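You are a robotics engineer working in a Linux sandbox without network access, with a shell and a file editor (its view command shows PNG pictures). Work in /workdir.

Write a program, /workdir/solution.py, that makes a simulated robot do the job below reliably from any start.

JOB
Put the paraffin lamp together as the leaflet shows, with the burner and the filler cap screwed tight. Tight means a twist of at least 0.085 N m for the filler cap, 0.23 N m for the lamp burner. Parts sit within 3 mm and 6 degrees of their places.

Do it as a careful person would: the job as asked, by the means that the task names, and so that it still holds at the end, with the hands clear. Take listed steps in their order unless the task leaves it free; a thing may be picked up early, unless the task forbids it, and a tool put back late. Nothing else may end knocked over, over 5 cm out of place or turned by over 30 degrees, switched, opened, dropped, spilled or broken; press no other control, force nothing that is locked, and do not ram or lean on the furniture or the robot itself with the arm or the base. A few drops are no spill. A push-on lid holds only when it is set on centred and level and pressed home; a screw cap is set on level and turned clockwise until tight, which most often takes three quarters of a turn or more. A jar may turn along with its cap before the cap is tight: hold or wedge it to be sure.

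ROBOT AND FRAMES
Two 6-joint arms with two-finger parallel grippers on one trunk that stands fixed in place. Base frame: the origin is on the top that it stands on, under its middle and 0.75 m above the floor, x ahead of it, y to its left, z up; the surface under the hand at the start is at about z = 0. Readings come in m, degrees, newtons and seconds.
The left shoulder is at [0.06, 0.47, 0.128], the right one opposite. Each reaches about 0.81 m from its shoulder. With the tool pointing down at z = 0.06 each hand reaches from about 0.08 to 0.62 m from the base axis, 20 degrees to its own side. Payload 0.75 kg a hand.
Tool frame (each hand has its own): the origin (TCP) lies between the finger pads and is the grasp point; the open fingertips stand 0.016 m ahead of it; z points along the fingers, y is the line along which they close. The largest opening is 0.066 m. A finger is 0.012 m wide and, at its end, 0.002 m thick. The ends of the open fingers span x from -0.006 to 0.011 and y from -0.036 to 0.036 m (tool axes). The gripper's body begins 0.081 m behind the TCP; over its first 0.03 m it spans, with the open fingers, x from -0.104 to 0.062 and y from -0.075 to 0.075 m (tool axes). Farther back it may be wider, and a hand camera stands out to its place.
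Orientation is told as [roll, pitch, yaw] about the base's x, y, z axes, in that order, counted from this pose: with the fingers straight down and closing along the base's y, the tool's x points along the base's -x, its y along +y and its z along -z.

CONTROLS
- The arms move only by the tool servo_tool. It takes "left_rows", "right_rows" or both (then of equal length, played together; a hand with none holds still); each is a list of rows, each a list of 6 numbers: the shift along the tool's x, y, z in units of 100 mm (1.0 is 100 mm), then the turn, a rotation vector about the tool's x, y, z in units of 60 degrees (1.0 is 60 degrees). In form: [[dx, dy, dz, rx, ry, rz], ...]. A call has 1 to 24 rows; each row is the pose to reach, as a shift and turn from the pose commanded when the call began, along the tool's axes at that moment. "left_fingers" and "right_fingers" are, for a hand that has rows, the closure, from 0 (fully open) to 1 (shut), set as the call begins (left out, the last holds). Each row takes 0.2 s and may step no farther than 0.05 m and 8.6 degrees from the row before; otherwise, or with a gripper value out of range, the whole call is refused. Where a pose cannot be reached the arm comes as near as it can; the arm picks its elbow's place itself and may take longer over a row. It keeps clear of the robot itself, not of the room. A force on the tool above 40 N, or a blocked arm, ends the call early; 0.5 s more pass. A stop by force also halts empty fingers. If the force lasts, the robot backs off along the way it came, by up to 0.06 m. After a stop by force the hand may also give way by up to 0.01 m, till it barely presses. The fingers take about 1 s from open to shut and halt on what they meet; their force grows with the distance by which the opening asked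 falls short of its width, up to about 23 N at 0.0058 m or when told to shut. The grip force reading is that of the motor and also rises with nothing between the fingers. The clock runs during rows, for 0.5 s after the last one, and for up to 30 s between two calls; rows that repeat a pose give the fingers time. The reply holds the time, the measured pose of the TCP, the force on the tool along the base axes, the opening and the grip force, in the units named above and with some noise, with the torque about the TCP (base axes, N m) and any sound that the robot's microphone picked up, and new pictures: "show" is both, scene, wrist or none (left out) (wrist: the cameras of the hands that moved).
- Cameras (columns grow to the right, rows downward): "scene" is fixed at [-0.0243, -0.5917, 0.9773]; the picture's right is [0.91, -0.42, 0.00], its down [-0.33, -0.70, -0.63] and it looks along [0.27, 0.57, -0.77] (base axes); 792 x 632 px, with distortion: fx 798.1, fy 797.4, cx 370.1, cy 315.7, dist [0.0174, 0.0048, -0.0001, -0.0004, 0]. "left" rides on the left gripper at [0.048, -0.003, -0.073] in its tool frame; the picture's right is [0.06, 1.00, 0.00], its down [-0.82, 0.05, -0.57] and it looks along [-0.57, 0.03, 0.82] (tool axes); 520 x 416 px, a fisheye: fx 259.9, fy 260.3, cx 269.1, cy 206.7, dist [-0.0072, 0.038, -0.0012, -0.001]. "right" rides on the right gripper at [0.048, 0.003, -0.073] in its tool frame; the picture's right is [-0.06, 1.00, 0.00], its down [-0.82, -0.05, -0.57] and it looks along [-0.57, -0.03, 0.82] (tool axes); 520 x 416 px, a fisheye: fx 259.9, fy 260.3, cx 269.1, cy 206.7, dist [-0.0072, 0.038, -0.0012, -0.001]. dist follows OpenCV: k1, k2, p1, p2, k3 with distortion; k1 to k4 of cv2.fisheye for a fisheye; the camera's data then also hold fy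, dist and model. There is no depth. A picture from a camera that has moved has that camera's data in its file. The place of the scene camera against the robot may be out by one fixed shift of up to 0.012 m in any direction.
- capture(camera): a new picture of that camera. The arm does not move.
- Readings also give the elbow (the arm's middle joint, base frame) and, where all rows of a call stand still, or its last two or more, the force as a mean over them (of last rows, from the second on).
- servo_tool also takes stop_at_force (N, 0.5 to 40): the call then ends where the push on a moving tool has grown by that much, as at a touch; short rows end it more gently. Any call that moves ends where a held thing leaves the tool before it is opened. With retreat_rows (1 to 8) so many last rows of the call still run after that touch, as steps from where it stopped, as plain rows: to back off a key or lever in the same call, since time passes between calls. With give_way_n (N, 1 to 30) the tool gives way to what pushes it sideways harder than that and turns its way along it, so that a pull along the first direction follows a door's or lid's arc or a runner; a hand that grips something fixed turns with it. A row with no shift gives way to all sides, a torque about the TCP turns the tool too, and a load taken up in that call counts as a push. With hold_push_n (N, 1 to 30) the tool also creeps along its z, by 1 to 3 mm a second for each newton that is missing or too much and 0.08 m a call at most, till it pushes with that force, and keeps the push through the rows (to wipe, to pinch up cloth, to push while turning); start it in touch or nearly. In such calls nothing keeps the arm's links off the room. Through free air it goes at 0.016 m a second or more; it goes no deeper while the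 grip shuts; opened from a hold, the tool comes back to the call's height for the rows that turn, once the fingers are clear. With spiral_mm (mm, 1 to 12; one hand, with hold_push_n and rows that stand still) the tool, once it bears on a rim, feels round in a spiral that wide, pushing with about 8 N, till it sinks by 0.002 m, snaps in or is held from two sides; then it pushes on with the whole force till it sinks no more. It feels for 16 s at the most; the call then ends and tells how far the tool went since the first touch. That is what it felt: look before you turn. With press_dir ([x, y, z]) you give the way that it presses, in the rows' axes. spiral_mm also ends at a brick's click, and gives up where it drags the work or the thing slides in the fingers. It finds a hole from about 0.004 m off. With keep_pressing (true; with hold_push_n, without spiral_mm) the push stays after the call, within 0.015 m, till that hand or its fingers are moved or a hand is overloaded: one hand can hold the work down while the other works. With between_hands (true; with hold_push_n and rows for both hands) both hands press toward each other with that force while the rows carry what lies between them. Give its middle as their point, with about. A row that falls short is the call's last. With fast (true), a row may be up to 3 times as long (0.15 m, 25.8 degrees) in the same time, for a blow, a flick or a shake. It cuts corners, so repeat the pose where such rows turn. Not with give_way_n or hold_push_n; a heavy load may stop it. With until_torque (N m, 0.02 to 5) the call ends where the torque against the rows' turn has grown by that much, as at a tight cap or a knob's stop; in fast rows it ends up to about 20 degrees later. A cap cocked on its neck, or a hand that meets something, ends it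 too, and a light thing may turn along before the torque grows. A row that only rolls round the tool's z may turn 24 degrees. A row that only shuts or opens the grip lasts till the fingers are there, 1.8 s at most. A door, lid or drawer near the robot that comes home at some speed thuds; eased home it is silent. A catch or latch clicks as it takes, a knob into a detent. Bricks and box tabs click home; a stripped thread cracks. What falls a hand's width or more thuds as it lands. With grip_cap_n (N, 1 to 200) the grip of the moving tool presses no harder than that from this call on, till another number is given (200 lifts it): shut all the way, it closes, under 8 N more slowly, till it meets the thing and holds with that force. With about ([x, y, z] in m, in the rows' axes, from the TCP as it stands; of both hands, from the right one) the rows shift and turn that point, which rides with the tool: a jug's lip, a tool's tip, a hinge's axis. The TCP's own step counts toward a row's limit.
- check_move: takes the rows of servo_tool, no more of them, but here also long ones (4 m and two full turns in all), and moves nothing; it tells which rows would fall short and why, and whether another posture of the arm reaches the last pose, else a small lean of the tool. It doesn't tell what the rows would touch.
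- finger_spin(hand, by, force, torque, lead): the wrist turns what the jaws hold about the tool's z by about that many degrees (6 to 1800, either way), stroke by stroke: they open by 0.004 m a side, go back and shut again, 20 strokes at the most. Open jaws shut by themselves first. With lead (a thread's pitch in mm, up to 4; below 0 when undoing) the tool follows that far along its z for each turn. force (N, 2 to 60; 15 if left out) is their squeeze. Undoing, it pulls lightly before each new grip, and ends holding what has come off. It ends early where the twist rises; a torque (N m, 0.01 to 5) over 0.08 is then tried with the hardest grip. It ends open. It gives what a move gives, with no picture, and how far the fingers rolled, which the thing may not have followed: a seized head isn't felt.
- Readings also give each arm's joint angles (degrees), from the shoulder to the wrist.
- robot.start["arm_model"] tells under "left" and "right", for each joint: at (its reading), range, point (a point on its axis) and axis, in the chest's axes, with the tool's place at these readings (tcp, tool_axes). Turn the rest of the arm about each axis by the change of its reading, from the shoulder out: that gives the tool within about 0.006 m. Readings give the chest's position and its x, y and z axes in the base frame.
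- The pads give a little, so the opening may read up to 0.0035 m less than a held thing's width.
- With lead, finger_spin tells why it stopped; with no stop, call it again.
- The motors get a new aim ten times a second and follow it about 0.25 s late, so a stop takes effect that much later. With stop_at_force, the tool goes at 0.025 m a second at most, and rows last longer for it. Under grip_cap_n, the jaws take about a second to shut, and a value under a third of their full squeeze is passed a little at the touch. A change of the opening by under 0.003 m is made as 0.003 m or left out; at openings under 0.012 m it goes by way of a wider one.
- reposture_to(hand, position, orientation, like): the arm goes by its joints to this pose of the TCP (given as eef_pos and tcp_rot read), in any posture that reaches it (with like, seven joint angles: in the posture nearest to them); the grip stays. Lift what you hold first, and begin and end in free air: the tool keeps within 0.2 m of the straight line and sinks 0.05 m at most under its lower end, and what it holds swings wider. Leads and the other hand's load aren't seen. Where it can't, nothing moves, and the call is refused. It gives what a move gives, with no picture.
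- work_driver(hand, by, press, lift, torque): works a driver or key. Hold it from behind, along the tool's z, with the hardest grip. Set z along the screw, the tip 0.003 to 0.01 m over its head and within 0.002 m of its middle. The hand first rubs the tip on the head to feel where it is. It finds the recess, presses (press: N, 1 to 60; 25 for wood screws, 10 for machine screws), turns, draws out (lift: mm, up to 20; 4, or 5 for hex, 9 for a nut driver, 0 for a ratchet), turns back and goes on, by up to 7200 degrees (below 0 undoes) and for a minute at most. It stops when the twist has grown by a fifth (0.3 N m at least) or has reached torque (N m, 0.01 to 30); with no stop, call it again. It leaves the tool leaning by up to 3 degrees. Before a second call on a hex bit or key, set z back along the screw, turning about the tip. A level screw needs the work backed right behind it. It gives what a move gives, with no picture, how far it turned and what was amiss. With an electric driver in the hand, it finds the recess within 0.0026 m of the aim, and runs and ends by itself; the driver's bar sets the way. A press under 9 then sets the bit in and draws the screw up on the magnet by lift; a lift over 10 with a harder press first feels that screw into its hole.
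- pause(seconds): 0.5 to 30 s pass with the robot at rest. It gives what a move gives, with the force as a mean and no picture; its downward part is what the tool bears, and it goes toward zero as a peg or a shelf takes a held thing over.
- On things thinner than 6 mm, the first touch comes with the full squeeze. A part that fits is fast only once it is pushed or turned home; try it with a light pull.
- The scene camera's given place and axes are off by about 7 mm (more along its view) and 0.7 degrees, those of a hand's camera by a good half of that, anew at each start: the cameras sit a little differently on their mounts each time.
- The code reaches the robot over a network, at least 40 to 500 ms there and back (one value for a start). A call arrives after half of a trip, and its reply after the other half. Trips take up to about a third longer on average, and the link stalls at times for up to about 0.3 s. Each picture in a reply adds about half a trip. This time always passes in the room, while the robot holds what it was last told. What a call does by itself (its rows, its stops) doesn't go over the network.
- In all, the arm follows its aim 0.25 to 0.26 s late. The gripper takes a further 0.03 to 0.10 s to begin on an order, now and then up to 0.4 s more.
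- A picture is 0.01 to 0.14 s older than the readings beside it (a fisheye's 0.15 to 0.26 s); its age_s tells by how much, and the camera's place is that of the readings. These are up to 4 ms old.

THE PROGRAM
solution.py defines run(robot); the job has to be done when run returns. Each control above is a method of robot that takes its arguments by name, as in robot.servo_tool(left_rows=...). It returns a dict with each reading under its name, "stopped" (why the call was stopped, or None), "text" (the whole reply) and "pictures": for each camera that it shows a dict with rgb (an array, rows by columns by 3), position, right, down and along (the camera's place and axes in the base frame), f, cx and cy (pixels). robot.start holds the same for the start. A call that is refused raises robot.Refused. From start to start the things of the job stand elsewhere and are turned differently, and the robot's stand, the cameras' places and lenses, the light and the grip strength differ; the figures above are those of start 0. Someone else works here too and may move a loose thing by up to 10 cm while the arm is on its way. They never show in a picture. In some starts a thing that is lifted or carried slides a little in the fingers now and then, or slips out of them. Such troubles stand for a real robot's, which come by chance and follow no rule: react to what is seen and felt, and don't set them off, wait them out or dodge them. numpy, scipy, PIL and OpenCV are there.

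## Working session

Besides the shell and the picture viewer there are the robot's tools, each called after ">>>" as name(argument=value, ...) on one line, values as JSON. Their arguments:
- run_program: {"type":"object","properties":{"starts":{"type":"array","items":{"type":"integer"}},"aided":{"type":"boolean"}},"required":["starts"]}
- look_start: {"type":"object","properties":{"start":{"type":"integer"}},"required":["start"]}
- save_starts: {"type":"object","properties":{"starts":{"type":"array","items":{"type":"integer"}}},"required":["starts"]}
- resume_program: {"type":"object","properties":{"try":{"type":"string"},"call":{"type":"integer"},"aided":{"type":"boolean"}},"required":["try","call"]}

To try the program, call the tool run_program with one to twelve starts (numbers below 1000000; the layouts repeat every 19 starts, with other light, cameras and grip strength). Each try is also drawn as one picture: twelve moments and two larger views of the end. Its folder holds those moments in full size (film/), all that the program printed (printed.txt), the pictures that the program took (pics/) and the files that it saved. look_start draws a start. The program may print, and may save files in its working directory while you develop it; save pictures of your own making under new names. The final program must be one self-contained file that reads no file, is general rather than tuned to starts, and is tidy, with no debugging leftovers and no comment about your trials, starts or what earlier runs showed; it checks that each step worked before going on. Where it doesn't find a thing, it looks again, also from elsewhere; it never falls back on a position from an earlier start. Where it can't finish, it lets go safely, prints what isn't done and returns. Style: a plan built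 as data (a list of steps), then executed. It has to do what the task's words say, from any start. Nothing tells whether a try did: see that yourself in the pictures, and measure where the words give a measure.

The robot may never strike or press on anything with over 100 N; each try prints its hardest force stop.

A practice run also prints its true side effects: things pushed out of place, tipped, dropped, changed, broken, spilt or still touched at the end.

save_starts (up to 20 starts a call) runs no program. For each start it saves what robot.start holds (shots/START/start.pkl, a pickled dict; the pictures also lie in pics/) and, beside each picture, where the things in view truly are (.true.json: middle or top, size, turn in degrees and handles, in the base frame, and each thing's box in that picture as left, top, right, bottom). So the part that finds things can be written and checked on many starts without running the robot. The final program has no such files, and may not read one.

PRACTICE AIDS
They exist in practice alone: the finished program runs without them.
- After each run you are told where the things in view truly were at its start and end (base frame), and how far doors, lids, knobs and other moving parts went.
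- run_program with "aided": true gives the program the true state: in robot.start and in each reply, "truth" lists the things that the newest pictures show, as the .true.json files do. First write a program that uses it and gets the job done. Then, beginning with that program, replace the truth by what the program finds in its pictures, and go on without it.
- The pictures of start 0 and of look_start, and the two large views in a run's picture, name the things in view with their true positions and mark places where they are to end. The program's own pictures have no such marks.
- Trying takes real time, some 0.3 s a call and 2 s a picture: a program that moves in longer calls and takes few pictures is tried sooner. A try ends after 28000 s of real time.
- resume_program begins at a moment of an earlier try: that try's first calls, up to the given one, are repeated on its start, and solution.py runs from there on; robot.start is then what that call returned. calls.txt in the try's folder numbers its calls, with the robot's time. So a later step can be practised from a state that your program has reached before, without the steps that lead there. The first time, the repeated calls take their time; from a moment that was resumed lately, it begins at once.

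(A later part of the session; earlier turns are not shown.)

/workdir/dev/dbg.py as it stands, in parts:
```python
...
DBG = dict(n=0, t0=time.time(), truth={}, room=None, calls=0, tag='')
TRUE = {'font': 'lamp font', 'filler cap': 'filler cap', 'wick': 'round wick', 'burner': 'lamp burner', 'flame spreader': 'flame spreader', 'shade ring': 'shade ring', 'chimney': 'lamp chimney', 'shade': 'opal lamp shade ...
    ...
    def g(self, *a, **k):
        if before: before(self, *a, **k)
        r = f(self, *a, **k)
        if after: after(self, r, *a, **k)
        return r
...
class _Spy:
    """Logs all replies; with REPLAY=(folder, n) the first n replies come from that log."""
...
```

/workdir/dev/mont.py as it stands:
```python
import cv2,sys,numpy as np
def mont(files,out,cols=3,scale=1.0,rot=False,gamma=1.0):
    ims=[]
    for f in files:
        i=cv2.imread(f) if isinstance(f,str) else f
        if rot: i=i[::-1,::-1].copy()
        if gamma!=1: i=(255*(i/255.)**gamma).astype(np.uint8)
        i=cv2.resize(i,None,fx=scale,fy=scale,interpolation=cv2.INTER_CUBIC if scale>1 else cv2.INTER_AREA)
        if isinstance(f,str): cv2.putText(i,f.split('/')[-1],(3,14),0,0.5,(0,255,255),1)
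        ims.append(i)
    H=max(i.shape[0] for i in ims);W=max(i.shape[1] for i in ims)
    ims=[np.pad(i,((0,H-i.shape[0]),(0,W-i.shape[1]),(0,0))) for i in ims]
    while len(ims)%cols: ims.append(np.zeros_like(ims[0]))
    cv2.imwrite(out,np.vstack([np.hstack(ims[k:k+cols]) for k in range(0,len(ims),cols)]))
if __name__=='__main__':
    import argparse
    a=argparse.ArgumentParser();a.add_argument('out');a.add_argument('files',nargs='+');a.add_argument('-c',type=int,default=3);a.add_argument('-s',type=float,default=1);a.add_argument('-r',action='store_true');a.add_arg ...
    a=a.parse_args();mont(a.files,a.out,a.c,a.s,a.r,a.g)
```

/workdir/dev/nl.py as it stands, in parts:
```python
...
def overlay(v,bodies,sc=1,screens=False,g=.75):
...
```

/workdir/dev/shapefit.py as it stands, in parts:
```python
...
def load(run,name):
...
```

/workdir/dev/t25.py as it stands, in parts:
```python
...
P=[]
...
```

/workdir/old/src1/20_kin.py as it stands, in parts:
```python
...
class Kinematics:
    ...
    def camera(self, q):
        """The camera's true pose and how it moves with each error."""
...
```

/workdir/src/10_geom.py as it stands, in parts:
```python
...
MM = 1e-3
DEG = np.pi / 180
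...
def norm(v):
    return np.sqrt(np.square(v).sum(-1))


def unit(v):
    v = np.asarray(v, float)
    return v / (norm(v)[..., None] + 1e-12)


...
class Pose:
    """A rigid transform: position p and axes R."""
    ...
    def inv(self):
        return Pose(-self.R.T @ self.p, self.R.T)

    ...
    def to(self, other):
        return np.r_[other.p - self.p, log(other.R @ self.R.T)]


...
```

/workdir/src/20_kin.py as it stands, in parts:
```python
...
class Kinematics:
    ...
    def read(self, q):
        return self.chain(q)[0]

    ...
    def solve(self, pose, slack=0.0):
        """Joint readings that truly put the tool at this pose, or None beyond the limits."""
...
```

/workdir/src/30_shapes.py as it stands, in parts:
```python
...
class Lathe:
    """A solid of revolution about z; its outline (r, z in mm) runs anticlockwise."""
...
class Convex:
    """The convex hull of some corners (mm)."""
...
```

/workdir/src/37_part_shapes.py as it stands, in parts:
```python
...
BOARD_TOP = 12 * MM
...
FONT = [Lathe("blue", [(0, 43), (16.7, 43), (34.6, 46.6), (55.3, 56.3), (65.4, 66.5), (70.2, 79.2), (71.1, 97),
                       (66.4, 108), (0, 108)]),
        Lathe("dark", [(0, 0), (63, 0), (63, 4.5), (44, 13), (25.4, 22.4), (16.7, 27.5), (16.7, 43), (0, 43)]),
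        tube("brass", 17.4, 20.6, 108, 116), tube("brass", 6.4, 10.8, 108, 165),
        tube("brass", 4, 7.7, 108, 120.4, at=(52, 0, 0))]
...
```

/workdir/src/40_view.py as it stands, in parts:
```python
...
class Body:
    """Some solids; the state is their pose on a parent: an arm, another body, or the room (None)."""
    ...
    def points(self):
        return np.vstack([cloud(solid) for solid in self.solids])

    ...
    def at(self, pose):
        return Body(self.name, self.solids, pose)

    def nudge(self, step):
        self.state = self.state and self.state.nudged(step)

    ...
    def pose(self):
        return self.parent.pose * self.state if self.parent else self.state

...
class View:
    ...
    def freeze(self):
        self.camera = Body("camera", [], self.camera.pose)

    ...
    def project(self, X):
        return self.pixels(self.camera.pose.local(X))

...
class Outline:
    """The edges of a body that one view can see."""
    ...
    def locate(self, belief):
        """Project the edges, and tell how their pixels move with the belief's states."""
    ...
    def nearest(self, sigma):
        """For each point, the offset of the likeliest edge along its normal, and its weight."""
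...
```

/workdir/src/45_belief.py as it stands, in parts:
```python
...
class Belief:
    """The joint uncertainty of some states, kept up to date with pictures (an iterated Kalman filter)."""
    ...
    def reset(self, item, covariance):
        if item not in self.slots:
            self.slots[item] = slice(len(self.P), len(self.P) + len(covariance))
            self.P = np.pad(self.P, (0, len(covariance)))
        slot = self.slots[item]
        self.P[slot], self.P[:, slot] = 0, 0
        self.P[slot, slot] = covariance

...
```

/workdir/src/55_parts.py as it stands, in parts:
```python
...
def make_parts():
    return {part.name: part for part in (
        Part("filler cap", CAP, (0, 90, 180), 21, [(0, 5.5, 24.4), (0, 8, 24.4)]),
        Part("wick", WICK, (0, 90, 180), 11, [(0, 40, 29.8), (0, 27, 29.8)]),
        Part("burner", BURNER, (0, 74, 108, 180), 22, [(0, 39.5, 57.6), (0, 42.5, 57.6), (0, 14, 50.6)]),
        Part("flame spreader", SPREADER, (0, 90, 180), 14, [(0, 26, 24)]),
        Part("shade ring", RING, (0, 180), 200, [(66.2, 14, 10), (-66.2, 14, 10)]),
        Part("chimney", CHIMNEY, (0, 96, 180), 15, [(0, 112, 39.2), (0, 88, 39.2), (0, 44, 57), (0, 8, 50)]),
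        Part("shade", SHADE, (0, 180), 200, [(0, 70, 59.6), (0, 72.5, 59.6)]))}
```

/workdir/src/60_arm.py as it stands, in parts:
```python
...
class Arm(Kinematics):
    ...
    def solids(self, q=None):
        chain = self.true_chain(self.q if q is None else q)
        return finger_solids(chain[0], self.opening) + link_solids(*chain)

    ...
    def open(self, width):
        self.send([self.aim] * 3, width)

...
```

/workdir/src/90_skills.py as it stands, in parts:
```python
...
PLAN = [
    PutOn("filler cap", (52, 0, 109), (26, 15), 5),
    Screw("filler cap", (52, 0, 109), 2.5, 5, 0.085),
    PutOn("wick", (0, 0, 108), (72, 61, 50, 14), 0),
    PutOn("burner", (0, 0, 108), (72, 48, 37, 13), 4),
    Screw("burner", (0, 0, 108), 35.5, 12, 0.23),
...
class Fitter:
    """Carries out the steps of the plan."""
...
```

```bash
cd /workdir && grep -v "settled\|see font" runs/020_start0/log.txt | cut -c1-200 | sed -n '22,190p' | sed 's/terr//; s/filler cap/cap/'
```

```text
[100 c52 158s]   see cap #6 sup 0.46 moved [-0.1 -0.   0. ] 0.1  [-2.3  0.1  2.1] tilt 0/1 yaw 71.0
[100 c52 158s]   misfit at 26 [ 0.5 -3.6  0.4] [-0.4  0.2]
[105 c60 166s]   see cap #7 sup 0.46 moved [-0.  -0.1 -0.1] 0.2  [-1.8 -0.7  2.6] tilt 1/0 yaw 70.0
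[105 c60 166s]   misfit at 15 [ 0.8 -0.2  0.2] [-0.6  0.5]
[111 c68 174s]   see cap #8 sup 0.47 moved [-0.  -0.  -0.1] 0.6  [-2.4 -0.6  2.6] tilt 1/0 yaw 70.0
[111 c68 174s]   misfit at 5 [ 0.3 -0.1  0.4] [ 0.3 -0. ]
[115 c74 183s]   see cap #9 sup 0.42 moved [-0.2 -0.2 -0.4] 2.2  [-2.3 -0.7  2.3] tilt 2/0 yaw 70.0
[115 c74 183s]   misfit at 5 [ 0.5 -0.4  2. ] [ 0.5 -0.1]
[115 c74 183s] STROKE left 90
[116 c74 183s]   route right 6
[121 c77 201s] WATCH (array([ 122.9, -233.4,   57.5]), array([ 32.2,  19.4,  84.8,  43.3,  78.2, -99.8])) own [-25.9  30.7 140.8]
[124 c80 203s]   see cap #10 sup 0.44 moved [0.1 0.1 0.1] 0.3  [-2.1 -0.4  2.3] tilt 2/0 yaw 70.0
[124 c80 203s]   misfit at 0 [0.5 4.8 1.9] [0.5 0. ]
[127 c86 213s]   shut left 24.1 22.8
[137 c97 226s]   see cap #11 sup 0.43 moved [ 0.3  0.1 -0.6] 0.8  [-1.9 -0.2  1.7] tilt 3/0 yaw -21.0
[137 c97 226s]   misfit at 0 [0.5 4.2 2.7] [0.3 0.3]
[138 c100 232s]   shut left 24.1 23.2
[147 c111 245s]   see cap #12 sup 0.46 moved [ 0.  -0.  -0.4] 0.7  [-2.  -0.4  2.2] tilt 3/0 yaw -111.0
[147 c111 245s]   misfit at 0 [0.5 3.9 3.3] [0.3 0.4]
[149 c115 251s]   shut left 24.1 23.2
[158 c126 264s]   see cap #13 sup 0.51 moved [-0.1  0.1 -0.4] 0.4  [-2.1 -0.4  1.8] tilt 4/0 yaw 159.0
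[158 c126 264s]   misfit at 0 [0.5 3.5 3.6] [0.2 0.5]
[161 c132 272s]   shut left 24.1 22.9
[170 c144 287s]   see cap #14 sup 0.47 moved [ 0.1 -0.1 -0.6] 0.4  [-2.  -0.5  2.2] tilt 4/0 yaw 68.0
[170 c144 287s]   misfit at 0 [0.7 2.9 3.9] [0.3 0.6]
[172 c147 292s]   shut left 24.1 23.4
[182 c158 305s]   see cap #15 sup 0.46 moved [ 0.   0.1 -0.4] 0.1  [-1.8 -0.4  1.8] tilt 4/0 yaw -23.0
[182 c158 305s]   misfit at 0 [0.7 2.5 4. ] [0.2 0.6]
[184 c161 310s]   shut left 24.1 23.3
[195 c172 324s]   see cap #16 sup 0.50 moved [ 0.  -0.1 -0.7] 0.4  [-1.9 -0.5  2.1] tilt 4/0 yaw -114.0
[195 c172 324s]   misfit at 0 [0.8 1.8 3.7] [0.3 0.7]
[199 c178 332s]   shut left 24.1 22.6
[209 c189 345s]   see cap #17 sup 0.49 moved [-0.   0.1 -0.4] 0.2  [-1.8 -0.2  1.7] tilt 4/0 yaw 155.0
[209 c189 345s]   misfit at 0 [0.8 1.5 3.6] [0.3 0.8]
[211 c194 352s]   shut left 24.1 23.3
[220 c205 367s]   see cap #18 sup 0.40 moved [-0.1 -0.3 -0.7] 0.8  [-2.4 -0.6  2. ] tilt 3/0 yaw 74.0
[220 c205 367s]   misfit at 0 [0.9 0.8 3.2] [0.6 0.7]
[220 c205 367s] JOINED cap {'name': 'filler cap', 'centre': [0.29, 0.038, 0.128], 'size': [0.025, 0.025, 0.014], 'yaw': 74.0, 'tilt': 0, 'foot_top_z': [0.121, 0.135]} {'name': 'lamp font', 'cen
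[221 c205 367s]   route left 2
[229 c211 392s] plan wick
[230 c211 392s] CARRY wick left grip z 40 beta 0 direct 0.5 to seat q [ 38.8 -16.8 141.    0.5  56.6  12.5] [58.5 18.  76.  -0.2 86.8 -0.7]
[234 c214 402s]   see wick #19 sup 0.70 moved [ 0.1 -0.3 -0.6] 0.3  [-1.1 -0.4 -0.7] tilt 0/0 yaw 4.0
[236 c216 407s]   see wick #20 sup 0.63 moved [0.1 0.1 0.3] 0.1  [-1.  -0.2 -0.4] tilt 0/0 yaw 4.0
[238 c218 413s]   shut left 29.3 11.0
[240 c220 417s]   see wick #21 sup 0.61 moved [-0.  -0.1 -0.6] 0.9  [-0.4 -0.5 -0.4] tilt 1/0 yaw 4.0
[241 c220 417s]   route left 4
[251 c224 439s] WATCH (array([  18.4, -262.9,   61.6]), array([ 44.6,   0.8, 101.1,  39.9,  54.8, -69.5])) own [-27.6  30.  140.2]
[253 c226 439s]   see wick #22 sup 0.54 moved [-0.3  0.3  1.1] 0.1  [-1.7 -0.4  2.2] tilt 1/1 yaw -29.0
[256 c229 442s]   see wick #23 sup 0.59 moved [ 0.1 -0.   0. ] 0.2  [-1.5  0.   2.1] tilt 1/1 yaw -29.0
[256 c229 442s]   misfit at 72 [ 0.1 -1.8  0.6] [ 0.1 -0.1]
[260 c236 450s]   see wick #24 sup 0.54 moved [-0.1 -0.1 -0.1] 0.2  [-2.3 -0.4  1.7] tilt 1/1 yaw -33.0
[260 c236 450s]   misfit at 61 [1.2 0.8 0.4] [-0.3  1.1]
[264 c240 454s]   see wick #25 sup 0.55 moved [-0.1  0.1 -0.2] 0.3  [-1.5 -0.1  1.4] tilt 1/1 yaw -33.0
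[264 c240 454s]   misfit at 50 [ 0.4 -2.5  0.5] [ 0.2 -0.4]
[270 c248 463s]   see wick #26 sup 0.62 moved [-0.1  0.2  0.1] 0.2  [-1.3 -0.7  1.7] tilt 1/1 yaw -34.0
[270 c248 463s]   misfit at 14 [0.3 0.8 0.4] [ 0.  -0.2]
[277 c256 473s]   see wick #27 sup 0.56 moved [-0.2  0.4  0.4] 0.3  [-2.2 -0.9  0.9] tilt 1/0 yaw -34.0
[277 c256 473s]   misfit at 0 [1.1 0.1 0.4] [0.6 0.9]
[281 c262 482s]   see wick #28 sup 0.57 moved [-0.8  1.  -0.3] 1.8  [-2.5 -0.4  0.7] tilt 1/0 yaw -34.0
[281 c262 482s]   misfit at 0 [ 0.5 -0.1  1.3] [-0.3  0.3]
[281 c262 482s] JOINED wick {'name': 'round wick', 'centre': [0.291, 0.09, 0.147], 'size': [0.03, 0.03, 0.053], 'yaw': -34.0, 'tilt': 0, 'foot_top_z': [0.12, 0.173]} {'name': 'lamp font', 'centre': [0
[288 c268 504s] plan burner
[289 c268 504s] CARRY burner left grip z 40 beta 11 direct 0.1 to seat q [ 68.8  37.7  65.2   1.1  67.  -10.7] [58.3  9.7 88.1  0.1 71.8 -3.8]
[290 c268 504s]   route left 2
[295 c272 520s]   see burner #29 sup 0.60 moved [-0.2 -0.7  0.4] 1.3  [ 0.9 -0.9  0.8] tilt 1/0 yaw -79.0
[297 c274 524s]   see burner #30 sup 0.51 moved [-0.1 -0.   0.2] 0.3  [ 0.9 -0.7  0.9] tilt 1/0 yaw -79.0
[300 c279 532s]   shut left 57.7 22.7
[302 c281 535s]   see burner #31 sup 0.45 moved [-0.4  1.  -0.4] 0.5  [ 1.  -0.5  1. ] tilt 1/0 yaw -79.0
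[303 c281 535s]   route left 4
[311 c284 551s] WATCH (array([ -37.8, -259.7,   60.5]), array([ 53.3,  -5.7, 111.3,  31.5,  40.7, -50.1])) own [-32.3  45.5 142.8]
[312 c286 551s]   see burner #32 sup 0.42 moved [-0.3  0.3 -0.5] 0.2  [-0.3  0.7  2.3] tilt 1/1 yaw -66.0
[315 c289 554s]   see burner #33 sup 0.44 moved [-0.  -0.1  0.1] 0.3  [-0.7  0.5  1.9] tilt 0/1 yaw -66.0
[315 c289 554s]   misfit at 72 [ 1.4 -1.2  0.1] [0.6 1.3]
[320 c294 561s]   see burner #34 sup 0.40 moved [ 0.1  0.  -0.3] 0.3  [-0.4 -0.   1.6] tilt 0/1 yaw -66.0
[320 c294 561s]   misfit at 48 [ 0.9 -1.5  0.3] [ 0.9 -0.1]
[325 c302 570s]   see burner #35 sup 0.39 moved [ 0.1  0.4 -0.1] 0.8  [-0.5  0.5  1.9] tilt 1/1 yaw -66.0
[325 c302 570s]   misfit at 37 [1.1 1.8 0.6] [-0.7  0.8]
[331 c310 580s]   see burner #36 sup 0.40 moved [-0.1 -0.1 -0.3] 0.3  [0.1 0.1 1. ] tilt 0/1 yaw -66.0
[331 c310 580s]   misfit at 13 [0.8 1.1 0.2] [ 0.1 -0.8]
[336 c318 588s]   see burner #37 sup 0.40 moved [ 0.2  0.3 -0. ] 0.5  [-0.1 -0.3  1.6] tilt 0/0 yaw -66.0
[336 c318 588s]   misfit at 4 [0.2 0.5 0.5] [0.1 0.2]
[341 c324 597s]   see burner #38 sup 0.46 moved [-0.3 -0.1 -0.5] 0.6  [0.1 0.2 1.1] tilt 0/0 yaw -66.0
[341 c324 597s]   misfit at 4 [0.2 0.1 0.4] [ 0.2 -0.1]
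[341 c324 597s] STROKE left 250
[342 c325 600s] WATCH (array([ -37.7, -260.4,   60.3]), array([ 53.2,  -3.7, 115.8,  36.7,  35.2, -56.7])) own [-37.9  60.2 163.9]
[345 c329 609s]   see burner #39 sup 0.48 moved [0.  0.7 0.3] 0.9  [-0.4  0.6  1.4] tilt 1/0 yaw -66.0
[345 c329 609s]   misfit at 0 [0.4 4.3 0.7] [-0.4 -0. ]
[348 c334 618s]   shut left 57.7 23.1
[368 c353 644s]   see burner #40 sup 0.48 moved [-0.   0.5 -0.9] 0.6  [-1.6  1.   1.5] tilt 1/0 yaw 44.0
[368 c353 644s]   misfit at 0 [0.9 3.4 1.3] [-0.9 -0.1]
[371 c359 653s]   shut left 57.7 23.3
[391 c378 680s]   see burner #41 sup 0.54 moved [ 0.   0.3 -1.3] 0.6  [-1.2 -0.1  2.3] tilt 2/0 yaw 160.0
[391 c378 680s]   misfit at 0 [1.2 2.1 1.8] [-1.2 -0.2]
[393 c383 687s]   shut left 57.7 23.0
[414 c405 716s]   see burner #42 sup 0.50 moved [ 0.2 -0.  -1.4] 0.3  [-0.4  1.1  1.8] tilt 2/0 yaw -66.0
[414 c405 716s]   misfit at 0 [1.2 0.7 1.6] [-1.2 -0. ]
[414 c405 716s] JOINED burner {'name': 'lamp burner', 'centre': [0.289, 0.09, 0.145], 'size': [0.068, 0.07, 0.05], 'yaw': -66.0, 'tilt': 0, 'foot_top_z': [0.12, 0.17]} {'name': 'lamp font', 'centre': 
[421 c410 738s] plan flame spreader
[422 c410 738s] CARRY flame spreader right grip z 26 beta 34 direct 0.9 to seat q [ 44.2  30.8  87.  -20.1  89.7 143.8] [67.6 27.4 63.3  0.4 55.1 -1.9]
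[426 c414 751s]   see flame spreader #43 sup 0.66 moved [-1.  -0.8  0.6] 0.2  [ 1.2 -2.6 -0.8] tilt 0/0 yaw 115.0
[429 c417 758s]   see flame spreader #44 sup 0.65 moved [0.  1.2 1.2] 0.5  [ 1.2 -1.4  0.3] tilt 1/0 yaw 115.0
[431 c419 764s]   shut right 22.9 13.6
[433 c421 767s]   see flame spreader #45 sup 0.67 moved [-0.   1.8  2. ] 0.8  [ 1.  -0.5  1.1] tilt 1/1 yaw 115.0
[433 c421 767s]   route right 4
[439 c423 776s]   route left 4
[444 c425 788s] WATCH (array([-135.6,  139.6,   45.5]), array([ 70.8, -27.3, 131.3, -23.5,  39.5,  33.3])) own [-36.  -79.2  88.2]
[446 c427 788s]   see flame spreader #46 sup 0.70 moved [-0.   0.4 -0.8] 1.0  [-1.6 -1.2  2.4] tilt 1/1 yaw -79.0
[448 c430 790s]   see flame spreader #47 sup 0.69 moved [ 0.1 -0.2  0.1] 0.3  [-1.5 -0.8  2.3] tilt 0/0 yaw -79.0
[448 c430 790s]   misfit at 35 [ 1.  -2.4  0.4] [0.4 0.9]
[453 c437 798s]   see flame spreader #48 sup 0.64 moved [-0.1 -0.1 -0. ] 0.3  [-2.  -1.2  1.9] tilt 0/0 yaw -79.0
[453 c437 798s]   misfit at 24 [ 0.4 -0.8  0.3] [-0.2  0.3]
[458 c441 803s]   see flame spreader #49 sup 0.64 moved [-0.  -0.1  0.1] 0.1  [-1.3 -1.7  2.3] tilt 0/1 yaw -79.0
[458 c441 803s]   misfit at 13 [1.4 0.6 0.2] [-1.1 -0.8]
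[463 c447 810s]   see flame spreader #50 sup 0.57 moved [-0.1 -0.   0.1] 0.3  [-1.3 -0.9  1.6] tilt 0/0 yaw -79.0
[463 c447 810s]   misfit at 0 [1.7 0.9 0.3] [-1.7  0. ]
[468 c453 819s]   see flame spreader #51 sup 0.60 moved [-0.4  0.1 -0.6] 0.9  [-1.5 -1.6  1.5] tilt 1/0 yaw -79.0
[468 c453 819s]   misfit at 0 [1.3 0.9 0.9] [-1.1 -0.7]
[468 c453 819s] JOINED flame spreader {'name': 'flame spreader', 'centre': [0.29, 0.091, 0.175], 'size': [0.024, 0.024, 0.035], 'yaw': -79.0, 'tilt': 0, 'foot_top_z': [0.157, 0.192]} {'name': 'lamp fo
[477 c459 844s] plan shade ring
[477 c459 844s] CARRY shade ring right grip z 14 beta 23 direct 0.4 to seat q [53.4 26.7 91.9 -0.6 39.2  1.9] [ 68.4  29.7  58.8  13.6  72.3 -38. ]
[482 c462 855s]   see shade ring #52 sup 0.67 moved [0.2 0.1 0.2] 0.9  [ 1.4 -0.6  0.8] tilt 0/0 yaw 64.0
[484 c464 859s]   see shade ring #53 sup 0.66 moved [-0.4 -0.   0.4] 0.1  [ 1.1 -0.5  1. ] tilt 0/0 yaw 64.0
[486 c467 865s]   shut right 7.2 23.1
[488 c469 868s]   see shade ring #54 sup 0.62 moved [-2.4 -2.4 -0.3] 0.1  [ 1.2 -1.3  1.6] tilt 0/0 yaw 61.0
[488 c469 868s]   route right 4
[500 c473 886s] WATCH (array([-119.4,  189.1,   52.7]), array([ 56.6, -35.2, 136.6,   4.7,  37.6,  -8.9])) own [-51.2 -86.8 118.5]
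[502 c475 886s]   see shade ring #55 sup 0.55 moved [-0.2  0.1 -0.5] 0.5  [-0.6 -0.7  1.9] tilt 1/1 yaw 114.0
[506 c478 890s]   see shade ring #56 sup 0.55 moved [ 0.   0.  -0.2] 0.1  [-0.9 -0.4  1.3] tilt 0/0 yaw 114.0
[506 c478 890s]   misfit at 54 [ 0.2 -2.7  0.4] [-0.2  0.1]
[513 c486 900s]   see shade ring #57 sup 0.51 moved [ 0.   0.  -0.3] 0.2  [-0.7  0.1  1.4] tilt 0/0 yaw 114.0
[513 c486 900s]   misfit at 20 [ 1.  -0.6  0.5] [ 0.6 -0.7]
[521 c494 909s]   see shade ring #58 sup 0.52 moved [0.  0.1 1.1] 0.7  [-1.3  0.1  1.6] tilt 1/1 yaw 115.0
[521 c494 909s]   misfit at 9 [0.6 1.5 0.7] [-0.5 -0.3]
[529 c502 918s]   see shade ring #59 sup 0.48 moved [-0.1  0.  -0. ] 0.2  [-1.1 -0.   2.1] tilt 1/0 yaw 114.0
[529 c502 918s]   misfit at 0 [0.5 1.1 0.3] [-0.3 -0.4]
[535 c508 926s]   see shade ring #60 sup 0.57 moved [ 0.6  0.3 -0.8] 0.7  [-1.1 -0.2  1.6] tilt 0/0 yaw 115.0
[535 c508 926s]   misfit at 0 [0.4 0.8 0.5] [ 0.3 -0.3]
[535 c508 926s] JOINED shade ring {'name': 'shade ring', 'centre': [0.29, 0.089, 0.168], 'size': [0.141, 0.141, 0.028], 'yaw': 115.0, 'tilt': 0, 'foot_top_z': [0.154, 0.182]} {'name': 'lamp font', 'ce
[545 c514 952s] plan chimney
[545 c514 952s] CARRY chimney left grip z 88 beta 11 direct 0.3 to seat q [ 62.5 -38.7 149.   -2.6  59.5   5.1] [59.1 10.3 72.3 -1.8 87.4  5.3]
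[550 c517 963s]   see chimney #61 sup 0.45 moved [-1.  -1.4  1.3] 0.6  [-2.4 -2.2  1. ] tilt 1/0 yaw -162.0
[553 c519 969s]   see chimney #62 sup 0.69 moved [-1.9  0.8  2.3] 0.9  [-3.9 -0.4  3.4] tilt 0/0 yaw -162.0
[556 c521 974s]   shut left 37.699999999999996 13.3
[559 c523 978s]   see chimney #63 sup 0.65 moved [-0.5 -0.7  0.1] 0.5  [-4.  -0.3  2.7] tilt 0/0 yaw -163.0
[560 c523 978s]   route left 4
[573 c529 1004s] WATCH (array([-156.2, -158.6,   53.6]), array([ 82.4,   3. , 100.9, -32.4,  43.4,  50.7])) own [-38.7  36.4 200.9]
[575 c531 1004s]   see chimney #64 sup 0.54 moved [ 0.5 -0.2 -0. ] 0.1  [-1.9  0.4  3.5] tilt 1/1 yaw -158.0
[579 c534 1009s]   see chimney #65 sup 0.56 moved [ 0.1 -0.2  0.1] 0.0  [-1.8  1.   3.8] tilt 1/1 yaw -158.0
[579 c534 1009s]   misfit at 54 [ 0.7 -0.9  0.7] [-0.3 -0.7]
[586 c541 1018s]   see chimney #66 sup 0.51 moved [ 0.1 -0.1 -0.1] 0.0  [-1.9  0.6  3.6] tilt 0/0 yaw -158.0
[586 c541 1018s]   misfit at 20 [ 0.4 -0.1  0.2] [-0.3  0.3]
[591 c545 1023s]   see chimney #67 sup 0.51 moved [ 0.1 -0.1 -0. ] 0.1  [-1.8  0.9  4.1] tilt 0/0 yaw -158.0
[591 c545 1023s]   misfit at 9 [0.7 2.3 0.1] [-0.4 -0.5]
[601 c553 1032s]   see chimney #68 sup 0.48 moved [-0.4  0.9 -0. ] 0.8  [-1.3  0.4  3.9] tilt 1/1 yaw -158.0
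[601 c553 1032s]   misfit at 0 [1.  3.2 0.2] [-1.   0.3]
[607 c557 1039s]   see chimney #69 sup 0.52 moved [-0.4  0.2  0.2] 0.2  [-2.   1.1  4.3] tilt 1/1 yaw -158.0
[607 c557 1039s]   misfit at 54 [1.5 0.5 0.6] [-1.4  0.5]
[616 c565 1049s]   see chimney #70 sup 0.53 moved [-0.  -0.1  0. ] 0.0  [-2.2  0.3  3.6] tilt 0/0 yaw -158.0
[616 c565 1049s]   misfit at 20 [ 0.5 -1.2  0.2] [ 0.1 -0.5]
[624 c572 1058s]   see chimney #71 sup 0.51 moved [ 0.2 -0.3 -0.1] 0.1  [-1.9  0.4  3.4] tilt 1/1 yaw -158.0
[624 c572 1058s]   misfit at 9 [0.5 9.6 1.3] [0.4 0.4]
[631 c576 1066s]   see chimney #72 sup 0.53 moved [ 0.2 -0.4  0.2] 0.1  [-2.3  0.3  4. ] tilt 0/0 yaw -158.0
[631 c576 1066s]   misfit at 54 [ 1.2 -0.7  0.1] [-0.2  1.2]
[639 c584 1075s]   see chimney #73 sup 0.53 moved [ 0.  -0.2 -0.1] 0.0  [-1.6  0.4  3.6] tilt 0/0 yaw -158.0
[639 c584 1075s]   misfit at 20 [ 1.1 -0.1  0.1] [-0.2  1.1]
[644 c589 1081s]   see chimney #74 sup 0.51 moved [ 0.2 -0.1 -0. ] 0.1  [-1.5  0.7  3.3] tilt 1/0 yaw -158.0
[644 c589 1081s]   misfit at 9 [0.8 0.7 0.4] [-0.8 -0.1]
[655 c597 1091s]   see chimney #75 sup 0.47 moved [-1.2  1.8 -0.1] 1.5  [-1.4  0.2  3. ] tilt 1/1 yaw -159.0
[655 c597 1091s]   misfit at 0 [1.7 3.3 0.6] [-1.6 -0.2]
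```

```bash
cd /workdir && grep -o "^ [0-9]*:[^[]*" runs/020_start0/log.txt; grep "see font" runs/020_start0/log.txt | sed 's/.*\[\([0-9]* c[0-9]*\)/\1/' | awk 'NR%5==0' | cut -c1-120; grep -v "settled\|see font" runs/020_start0/log.txt | cut -c1-160 | sed -n '191,250p' | grep -v "see chim"
```

```text
 20:0.03 20:0.03 20:0.01 20:0.04 10:0.03
 20:0.03 20:0.04 20:0.04 20:0.06 10:0.03
 20:0.05 20:0.02 20:0.05 20:0.05 10:0.05
 20:0.04 20:0.02 20:0.06 20:0.10 6:0.04 4:0.07
 20:0.05 20:0.02 20:0.04 20:0.05 10:0.03
 20:0.07 20:0.04 20:0.02 20:0.04 10:0.04
 20:0.07 20:0.07 20:0.00 20:0.02 10:0.03
 20:0.06 20:0.05 20:0.06 20:0.19 2:0.20
 20:0.05 20:0.09 20:0.07 20:0.08 20:0.07 20:0.07 20:0.09 20:0.07 20:0.09 20:0.09 20:0.09 20:0.06 10:0.10
 20:0.08 20:0.08 20:0.10 20:0.06 20:0.10 20:0.06 20:0.06 20:0.05 20:0.06 20:0.10 20:0.07 20:0.07 10:0.06
 20:0.08 20:0.05 20:0.04 20:0.08 20:0.06 20:0.09 20:0.11 20:0.04 20:0.04 20:0.12 20:0.42 6:0.48 2:0.42 6:0.36 6:0.66 2:0.72
115 c74 183s]   see font #0 sup 0.61 moved [ 0.1 -0.2 -0. ] 0.1 terr [-2.2 -0.3  1.3] tilt 0/0 yaw -90.0
170 c144 287s]   see font #0 sup 0.53 moved [ 0.1 -0.   0. ] 0.0 terr [-1.8 -0.4  1. ] tilt 1/0 yaw -90.0
253 c226 439s]   see font #0 sup 0.65 moved [ 0.1  0.1 -0.1] 0.1 terr [-1.9 -0.   1. ] tilt 0/0 yaw -90.0
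277 c256 473s]   see font #0 sup 0.58 moved [ 0.1 -0.2 -0.1] 0.1 terr [-1.7 -0.3  0.8] tilt 0/0 yaw -90.0
325 c302 570s]   see font #0 sup 0.60 moved [ 0.1  0.1 -0.1] 0.1 terr [-0.9 -0.   0.6] tilt 0/0 yaw -90.0
367 c353 644s]   see font #0 sup 0.54 moved [-0.3  0.2  0. ] 0.1 terr [-1.2  0.6  0.6] tilt 0/0 yaw -90.0
453 c437 798s]   see font #0 sup 0.50 moved [ 0.  -0.1 -0. ] 0.0 terr [-1.  -1.2  0.7] tilt 0/0 yaw -91.0
506 c478 890s]   see font #0 sup 0.52 moved [-0.3  0.  -0. ] 0.0 terr [-0.7 -1.7  0.6] tilt 0/0 yaw -91.0
575 c531 1004s]   see font #0 sup 0.49 moved [-0.1  0.1 -0.1] 0.1 terr [-0.8 -0.1  0.3] tilt 0/0 yaw -91.0
607 c557 1039s]   see font #0 sup 0.51 moved [-0.2 -0.   0. ] 0.0 terr [-1.  -0.   0.3] tilt 0/0 yaw -91.0
644 c589 1081s]   see font #0 sup 0.49 moved [ 0.1  0.1 -0. ] 0.0 terr [-0.8 -0.3  0.1] tilt 0/0 yaw -91.0
677 c615 1115s]   see font #0 sup 0.49 moved [ 0.1 -0.2 -0.1] 0.0 terr [-0.5 -0.3  0.1] tilt 0/0 yaw -91.0
[661 c601 1098s]   misfit at 54 [ 1.  -0.6  0.5] [-0.5 -0.9]
[667 c606 1105s]   misfit at 20 [ 1.8 -0.5  0.2] [-1.7  0.4]
[672 c611 1110s]   misfit at 9 [ 1.5 -0.3  0.2] [-1.4 -0.7]
[677 c615 1115s]   misfit at 0 [1.1 3.1 0.5] [-1.1 -0.1]
[684 c619 1123s]   misfit at 54 [0.6 0.4 0.4] [ 0.2 -0.6]
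[690 c626 1132s]   misfit at 20 [0.6 0.  0.3] [ 0.4 -0.5]
[698 c634 1141s]   misfit at 9 [0.8 0.1 0.3] [-0.5 -0.6]
[705 c638 1146s]   misfit at 0 [0.8 3.3 0.2] [-0.4 -0.6]
chimney: the chimney doesn't go in
[708 c639 1151s] LET GO
no place to leave the chimney
[828 c692 1322s] LOCATED board [327.8  93.8   0. ] [8.6 8.9 8.8 8.6 9.6 9.  8.6 9.2 9.4 8.7 9.6 9.6 8.7 8.8 9.1 8.9 8.9 9.1 8.9 9.4 8.9 8.7 9.5 8.3 9.3 9.4 9.6 
     leaflet [626.7 326.1 134.6] terr [-2.2  4.4  1.6] tilt 1/0 yaw -87.0
     font [297.   93.2 104.2] terr [-0.8 -0.5  1.3] tilt 0/0 yaw -91.0
     chimney None 
     shade [386.8 364.4  53.5] terr [-1.   0.6  1.5] tilt 0/0 yaw -90.0
chimney: the chimney or the font is not in sight
[828 c692 1322s] LET GO
[953 c740 1501s] LOCATED board [327.9  93.7   0. ] [8.8 9.4 8.9 8.8 9.5 8.  9.4 9.4 9.7 9.  9.2 8.  7.7 8.7 9.1 9.1 9.7 9.6] mem 967
     leaflet [626.3 326.  134.6] terr [-2.6  4.2  1.6] tilt 1/0 yaw -87.0
     font [297.1  93.2 104.2] terr [-0.7 -0.6  1.3] tilt 0/0 yaw -91.0
     chimney None 
     shade [386.9 364.4  53.4] terr [-1.   0.6  1.4] tilt 0/0 yaw -90.0
chimney: the chimney or the font is not in sight
[953 c740 1501s] LET GO
[1068 c788 1680s] LOCATED board [327.9  93.7   0. ] [8.9 9.4 9.  8.8 9.6 8.6 9.4 9.4 9.7 9.  8.9 8.2 7.4 8.9 9.  9.2 9.6 9.6] mem 967
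     leaflet [626.8 326.1 134.6] terr [-2.1  4.4  1.6] tilt 1/0 yaw -87.0
     font [297.   93.2 104.2] terr [-0.8 -0.5  1.3] tilt 0/0 yaw -91.0
     chimney None 
     shade [386.9 364.4  53.4] terr [-1.   0.7  1.4] tilt 0/0 yaw -90.0
chimney: the chimney or the font is not in sight
[1068 c788 1680s] LET GO
[1188 c836 1858s] LOCATED board [327.9  93.7   0. ] [9.  9.4 9.  8.8 9.5 8.7 9.4 9.4 9.7 8.7 9.  7.9 7.6 8.9 9.  9.3 9.7 9.6] mem 971
     leaflet [626.7 325.9 134.7] terr [-2.2  4.2  1.7] tilt 1/0 yaw -87.0
     font [297.   93.1 104.3] terr [-0.9 -0.6  1.4] tilt 0/0 yaw -91.0
     chimney None 
     shade [386.9 364.4  53.4] terr [-1.   0.6  1.4] tilt 0/0 yaw -90.0
chimney: the chimney or the font is not in sight
[1188 c836 1858s] LET GO
[1304 c884 2036s] LOCATED board [327.9  93.7   0. ] [9.  9.3 9.1 8.9 9.5 8.4 9.3 9.3 9.6 8.9 9.  7.9 7.7 8.7 8.9 9.1 9.7 9.7] mem 971
     leaflet [626.4 326.  134.5] terr [-2.5  4.2  1.5] tilt 1/0 yaw -87.0
     font [297.1  93.1 104.2] terr [-0.8 -0.6  1.2] tilt 0/0 yaw -91.0
     chimney None 
     shade [386.9 364.4  53.4] terr [-1.   0.6  1.4] tilt 0/0 yaw -90.0
chimney: the chimney or the font is not in sight
[1304 c884 2036s] LET GO
Not done: put on the chimney
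Not done: put on the shade
```

View /workdir/runs/020_start0/ov/068_chimney.jpg

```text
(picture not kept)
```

```bash
cd /workdir && cat > dev/rp.py <<'E'
"""Offline replay: from rp import *; replay(run folder, n calls, hook)"""
from nl import *
import nl, os
exec(compile(open('/workdir/dev/dbg.py').read(),'dbg','exec'), nl.__dict__)
from nl import *
class Done(BaseException): pass
class Dead:
    class Refused(Exception): pass
    start=None
    def __getattr__(s,n): raise Done
def replay(run,n=10**6,overlays=False):
    os.makedirs('/workdir/tmp/rp',exist_ok=True); os.chdir('/workdir/tmp/rp')
    nl.REPLAY=('/workdir/runs/'+run,n)
    if not overlays: nl._save=lambda *a:0; 
    f=None
    try:
        f=nl.Fitter(nl._Spy(Dead())); f.run()
    except Done: pass
    os.chdir('/workdir'); return f
E
cat > dev/collect.py <<'E'
from rp import *
import copy
run,n=sys.argv[1],int(sys.argv[2]); out=[]
old=nl.Fitter.see
def see(s,views,body,shift,turn):
    old(s,views,body,shift,turn)
    if body is s.lamp: return
    V=[]
    for v in views:
        w=copy.copy(v); w.freeze(); w.fields={}; w.rgb=np.float16(v.rgb); w.gx=w.gy=None
        w.riders=[(nl.Convex('robot',x.corners/MM),p) for x,p in v.riders]; V.append(w)
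    T=nl.DBG['truth']
    out.append(dict(name=body.name,views=V,pose=body.pose,lamp=s.lamp.pose,joined=[k for k in nl.TRUE if k not in s.room.parts and k not in ('font','board','leaflet')],truth=T.get(nl.TRUE[body.name]),held=body.parent in s.room.arms,call=nl.DBG['calls']))
nl.Fitter.see=see
so=sys.stdout; sys.stdout=open('/workdir/tmp/rp.txt','w'); replay(run,n); sys.stdout=so
pickle.dump(out,open(f'/workdir/tmp/sees_{run}.pkl','wb')); print(len(out))
E
time python3 dev/collect.py 020_start0 640; tail -3 tmp/rp.txt; ls -la tmp/sees* runs/020_start0/replies.pkl
```

```text
82
[65 c638 1146s]   misfit at 0 [0.8 3.3 0.2] [-0.4 -0.6]
chimney: the chimney doesn't go in
[65 c639 1151s] LET GO
-rw-r--r-- 1 agent agent 183293110 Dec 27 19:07 runs/020_start0/replies.pkl
-rw-r--r-- 1 agent agent 195466087 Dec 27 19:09 tmp/sees_020_start0.pkl
real	1m6.690s
user	1m28.979s
sys	0m1.114s
```

```bash
cd /workdir && cat > dev/reshape.py <<'E'
"""python3 dev/reshape.py PART runs... : refine the lathe profiles"""
from nl import *
name=sys.argv[1]; R=[r for run in sys.argv[2:] for r in pickle.load(open(f'/workdir/tmp/sees_{run}.pkl','rb')) if r['name']==name]
parts=make_parts(); part=parts[name]
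SEAT={s.part:s.seat for s in PLAN}
R=R[:24]
for r in R:
    for v in r['views']:
        v.rgb=np.float32(v.rgb); v.gx,v.gy=(cv2.Sobel(v.rgb,-1,x,1-x,scale=1/8) for x in (1,0))
    r['others']=[Body('font',FONT,r['lamp'])]+[Body(k,[s for s in parts[k].solids if isinstance(s,Lathe)],r['lamp']*Pose(np.array(SEAT[k])*MM)) for k in r['joined']]
    r['body']=Body(name,part.solids,r['pose']); r['z']=r['truth']['centre'][2]+(r['lamp'].p[2]-BOARD_TOP)*(len(r['views'])>1); r['p0']=r['pose']
L=[s for s in part.solids if isinstance(s,Lathe)]; P0=[s.P.copy() for s in L]; P=[p.copy() for p in P0]
off=np.cumsum([0]+[2*len(p) for p in P]); ns=off[-1]; H0=part.points[:,2].max()
sig=np.concatenate([np.c_[np.where(p[:,0]>0,.8,1e-3),np.where((p[:,1]<1e-4)|(p[:,1]>H0-1e-4),.15,1.5)].ravel() for p in P])*MM
for it in range(7):
    L2=[Lathe(s.tint,p/MM) for s,p in zip(L,P)]; solids=L2+[s for s in part.solids if s not in L]
    N=ns+6*len(R); H=np.zeros((N,N)); g=np.zeros(N); cnt=np.zeros(ns//2); tot=[]
    H[range(ns),range(ns)]=1/sig**2; g[:ns]=-np.concatenate([(p-q).ravel() for p,q in zip(P,P0)])/sig**2
    for k,r in enumerate(R):
        b=r['body']; b.solids=solids; sl=np.arange(ns+6*k,ns+6*k+6)
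        pr=np.array([2*MM,2*MM,.5*MM,1*DEG,1*DEG,1*DEG]); d=b.state.to(r['p0']); d[2]=r['z']-b.state([0,0,H0/2])[2]
        H[sl,sl]+=1/pr**2; g[sl]+=d/pr**2
        B=Belief(); B.reset(b,np.eye(6))
        for v in r['views']:
            o=Outline(v,b,r['others'],2.5)
            if len(o.X)<10: continue
            F=np.einsum('ni,nij->nj',o.normal,o.locate(B)); e,w=o.nearest([3,2.5,2,1.5,1.2,1,1][it]); tot.append(w.mean())
            A=np.zeros((len(e),N)); A[:,sl]=F
            rz_=np.c_[np.hypot(*o.X[:,:2].T),o.X[:,2]]; rad=unit(o.X*[1,1,0])@b.state.R.T
            dr=(F[:,:3]*rad).sum(1); dz=F[:,:3]@b.state.z
            for j,s in enumerate(L2):
                Q=rz_[:,None]-s.P; u=np.clip((Q*s.D).sum(-1)/(s.D**2).sum(1),0,1); gap=norm(Q-u[...,None]*s.D); i=gap.argmin(1); n=np.arange(len(i)); on=gap[n,i]<1e-5; u=u[n,i]
                for ii,ww in ((i,1-u),((i+1)%len(s.P),u)):
                    A[n,off[j]+2*ii]+=dr*ww*on; A[n,off[j]+2*ii+1]+=dz*ww*on; np.add.at(cnt,off[j]//2+ii,ww*on*w)
            w=w*min(.2,25/(w.sum()+1))/(.4**2+(.2*MM*o.scale)**2)
            H+=A.T@(A*w[:,None]); g+=A.T@(w*e)
    x=np.linalg.solve(H,g)
    for j in range(len(P)): P[j]=P[j]+x[off[j]:off[j+1]].reshape(-1,2)
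    for k,r in enumerate(R): r['body'].nudge(x[ns+6*k:ns+6*k+6])
    print(it,'support %.3f'%np.mean(tot))
sd=np.sqrt(np.diag(np.linalg.inv(H)))[:ns].reshape(-1,2)
for a,b,s,c in zip(np.vstack(P0),np.vstack(P),sd,cnt): print(a/MM,b/MM,s/MM,int(c))
print('z resid',np.array([r['body'].state([0,0,H0/2])[2]-r['z'] for r in R])/MM)
ims=[]
for r in [R[i] for i in np.linspace(0,len(R)-1,5).astype(int)]:
    for v in r['views']:
        raw=overlay(v,[],3); im=overlay(v,[r['body']],3); c=(v.size-1-v.project(r['body'].state([0,0,H0/2])))*3
        s=max(int(1.25*part.solids[0].size*260*3/norm(v.camera.pose.p-r['body'].state([0,0,H0*.7]))),80); 
        ims.append(cv2.resize(cv2.getRectSubPix(im,(2*s,2*s),tuple(map(float,c))),(480,480)))
ims+= [0*ims[0]]*(-len(ims)%4); cv2.imwrite('/workdir/tmp/a.png',np.vstack([np.hstack(ims[i:i+4]) for i in range(0,min(8,len(ims)),4)]))
E
time python3 dev/reshape.py chimney 020_start0
```

```text
Traceback (most recent call last):
  File "/workdir/dev/reshape.py", line 27, in <module>
    F=np.einsum('ni,nij->nj',o.normal,o.locate(B)); e,w=o.nearest([3,2.5,2,1.5,1.2,1,1][it]); tot.append(w.mean())
                             ^^^^^^^^
AttributeError: 'Outline' object has no attribute 'normal'

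real	0m0.888s
user	0m0.704s
sys	0m0.379s
```

```bash
cd /workdir && sed -i "s/F=np.einsum('ni,nij->nj',o.normal,o.locate(B));/F=o.locate(B); F=np.einsum('ni,nij->nj',o.normal,F);/" dev/reshape.py && time python3 dev/reshape.py chimney 020_start0
```

```text
0 support 0.709
1 support 0.722
2 support 0.708
3 support 0.661
4 support 0.614
5 support 0.580
6 support 0.586
[23.3  0. ] [23.3 -0. ] [0.8  0.15] 0
[25.  0.] [25.07 -0.6 ] [0.07 0.1 ] 617
[25.  12.5] [25.55 12.55] [0.13 1.47] 80
[26.2 24. ] [25.52 22.65] [0.16 0.71] 107
[28.4 33.5] [28.75 34.49] [0.09 0.58] 664
[28.5 44. ] [29.13 44.03] [0.06 1.24] 348
[28.2 54. ] [28.94 53.08] [0.06 0.31] 866
[23.9 63.7] [24.95 64.84] [0.42 1.26] 258
[19.7 77.3] [20.12 79.94] [0.04 0.41] 768
[ 19.6 134. ] [ 19.82 135.48] [0.02 0.07] 2164
[ 17.7 134. ] [ 17.74 135.47] [0.03 0.07] 925
[17.7 77.3] [17.7 77.3] [0.8 1.5] 0
[26.3 54. ] [26.3 54. ] [0.8 1.5] 0
[26.3 33.5] [26.3 33.5] [0.8 1.5] 0
[23.3 12.5] [23.3 12.5] [0.8 1.5] 0
z resid [-0.26  1.18  0.76  0.86  1.23  1.03  1.54  1.41  1.66  0.93  0.77  1.48  1.04  0.92  0.62  1.61  1.67  0.85  1.39  1.69  1.2   1.32  1.51]
real	0m2.779s
user	0m4.223s
sys	0m0.354s
```

View /workdir/tmp/a.png

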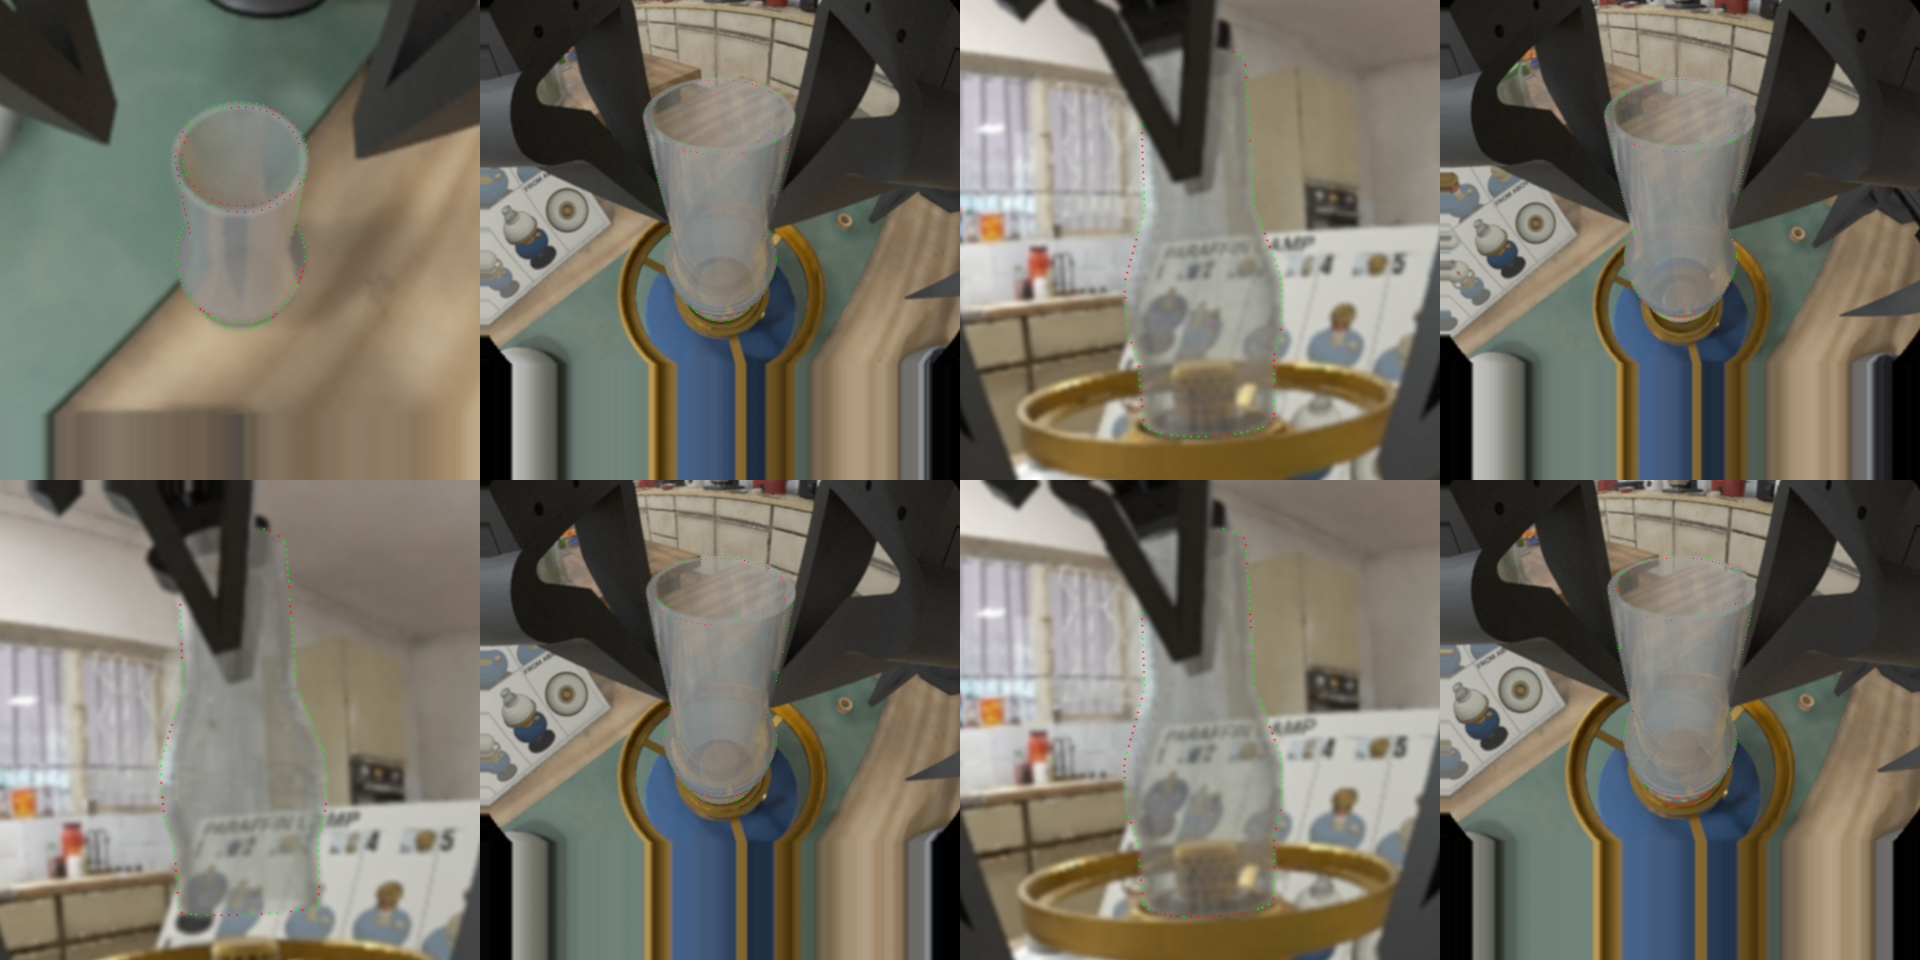

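```bash
cd /workdir && python3 -c "
import json,glob
for s in (0,1,2,7):
  for t in json.load(open(glob.glob(f'shots/{s}/**/*scene*.true.json',recursive=True)[0]))['things']:
    if 'chimney' in t['name'] or 'opal' in t['name']: print(s,t)
"; grep -n "chimney" runs/020_start0/log.txt | grep JOIN
```

```text
0 {'name': 'lamp chimney', 'centre': [0.145, 0.314, 0.067], 'size': [0.058, 0.055, 0.134], 'yaw': -162.0, 'tilt': 0, 'foot_top_z': [0.0, 0.134], 'box': [206, 193, 247, 271]}
0 {'name': 'opal lamp shade', 'centre': [0.38, 0.36, 0.052], 'size': [0.132, 0.129, 0.08], 'yaw': -90.0, 'tilt': 0, 'foot_top_z': [0.012, 0.092], 'box': [311, 148, 388, 222]}
1 {'name': 'lamp chimney', 'centre': [0.432, 0.154, 0.079], 'size': [0.058, 0.055, 0.134], 'yaw': -156.0, 'tilt': 0, 'foot_top_z': [0.012, 0.146], 'box': [260, 294, 296, 369]}
1 {'name': 'opal lamp shade', 'centre': [0.348, 0.399, 0.052], 'size': [0.132, 0.129, 0.08], 'yaw': 161.0, 'tilt': 0, 'foot_top_z': [0.012, 0.092], 'box': [181, 441, 273, 531]}
2 {'name': 'lamp chimney', 'centre': [0.063, 0.114, 0.026], 'size': [0.058, 0.055, 0.134], 'yaw': 108.0, 'tilt': 96, 'foot_top_z': [-0.017, 0.069], 'box': [440, 367, 510, 422]}
2 {'name': 'opal lamp shade', 'centre': [0.38, 0.31, 0.052], 'size': [0.132, 0.129, 0.08], 'yaw': -90.0, 'tilt': 0, 'foot_top_z': [0.012, 0.092], 'box': [253, 356, 320, 422]}
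7 {'name': 'lamp chimney', 'centre': [0.432, 0.172, 0.079], 'size': [0.058, 0.055, 0.134], 'yaw': -111.0, 'tilt': 0, 'foot_top_z': [0.012, 0.146], 'box': [372, 203, 409, 283]}
7 {'name': 'opal lamp shade', 'centre': [0.383, 0.401, 0.052], 'size': [0.132, 0.129, 0.08], 'yaw': 71.0, 'tilt': 0, 'foot_top_z': [0.012, 0.092], 'box': [230, 185, 308, 259]}
```

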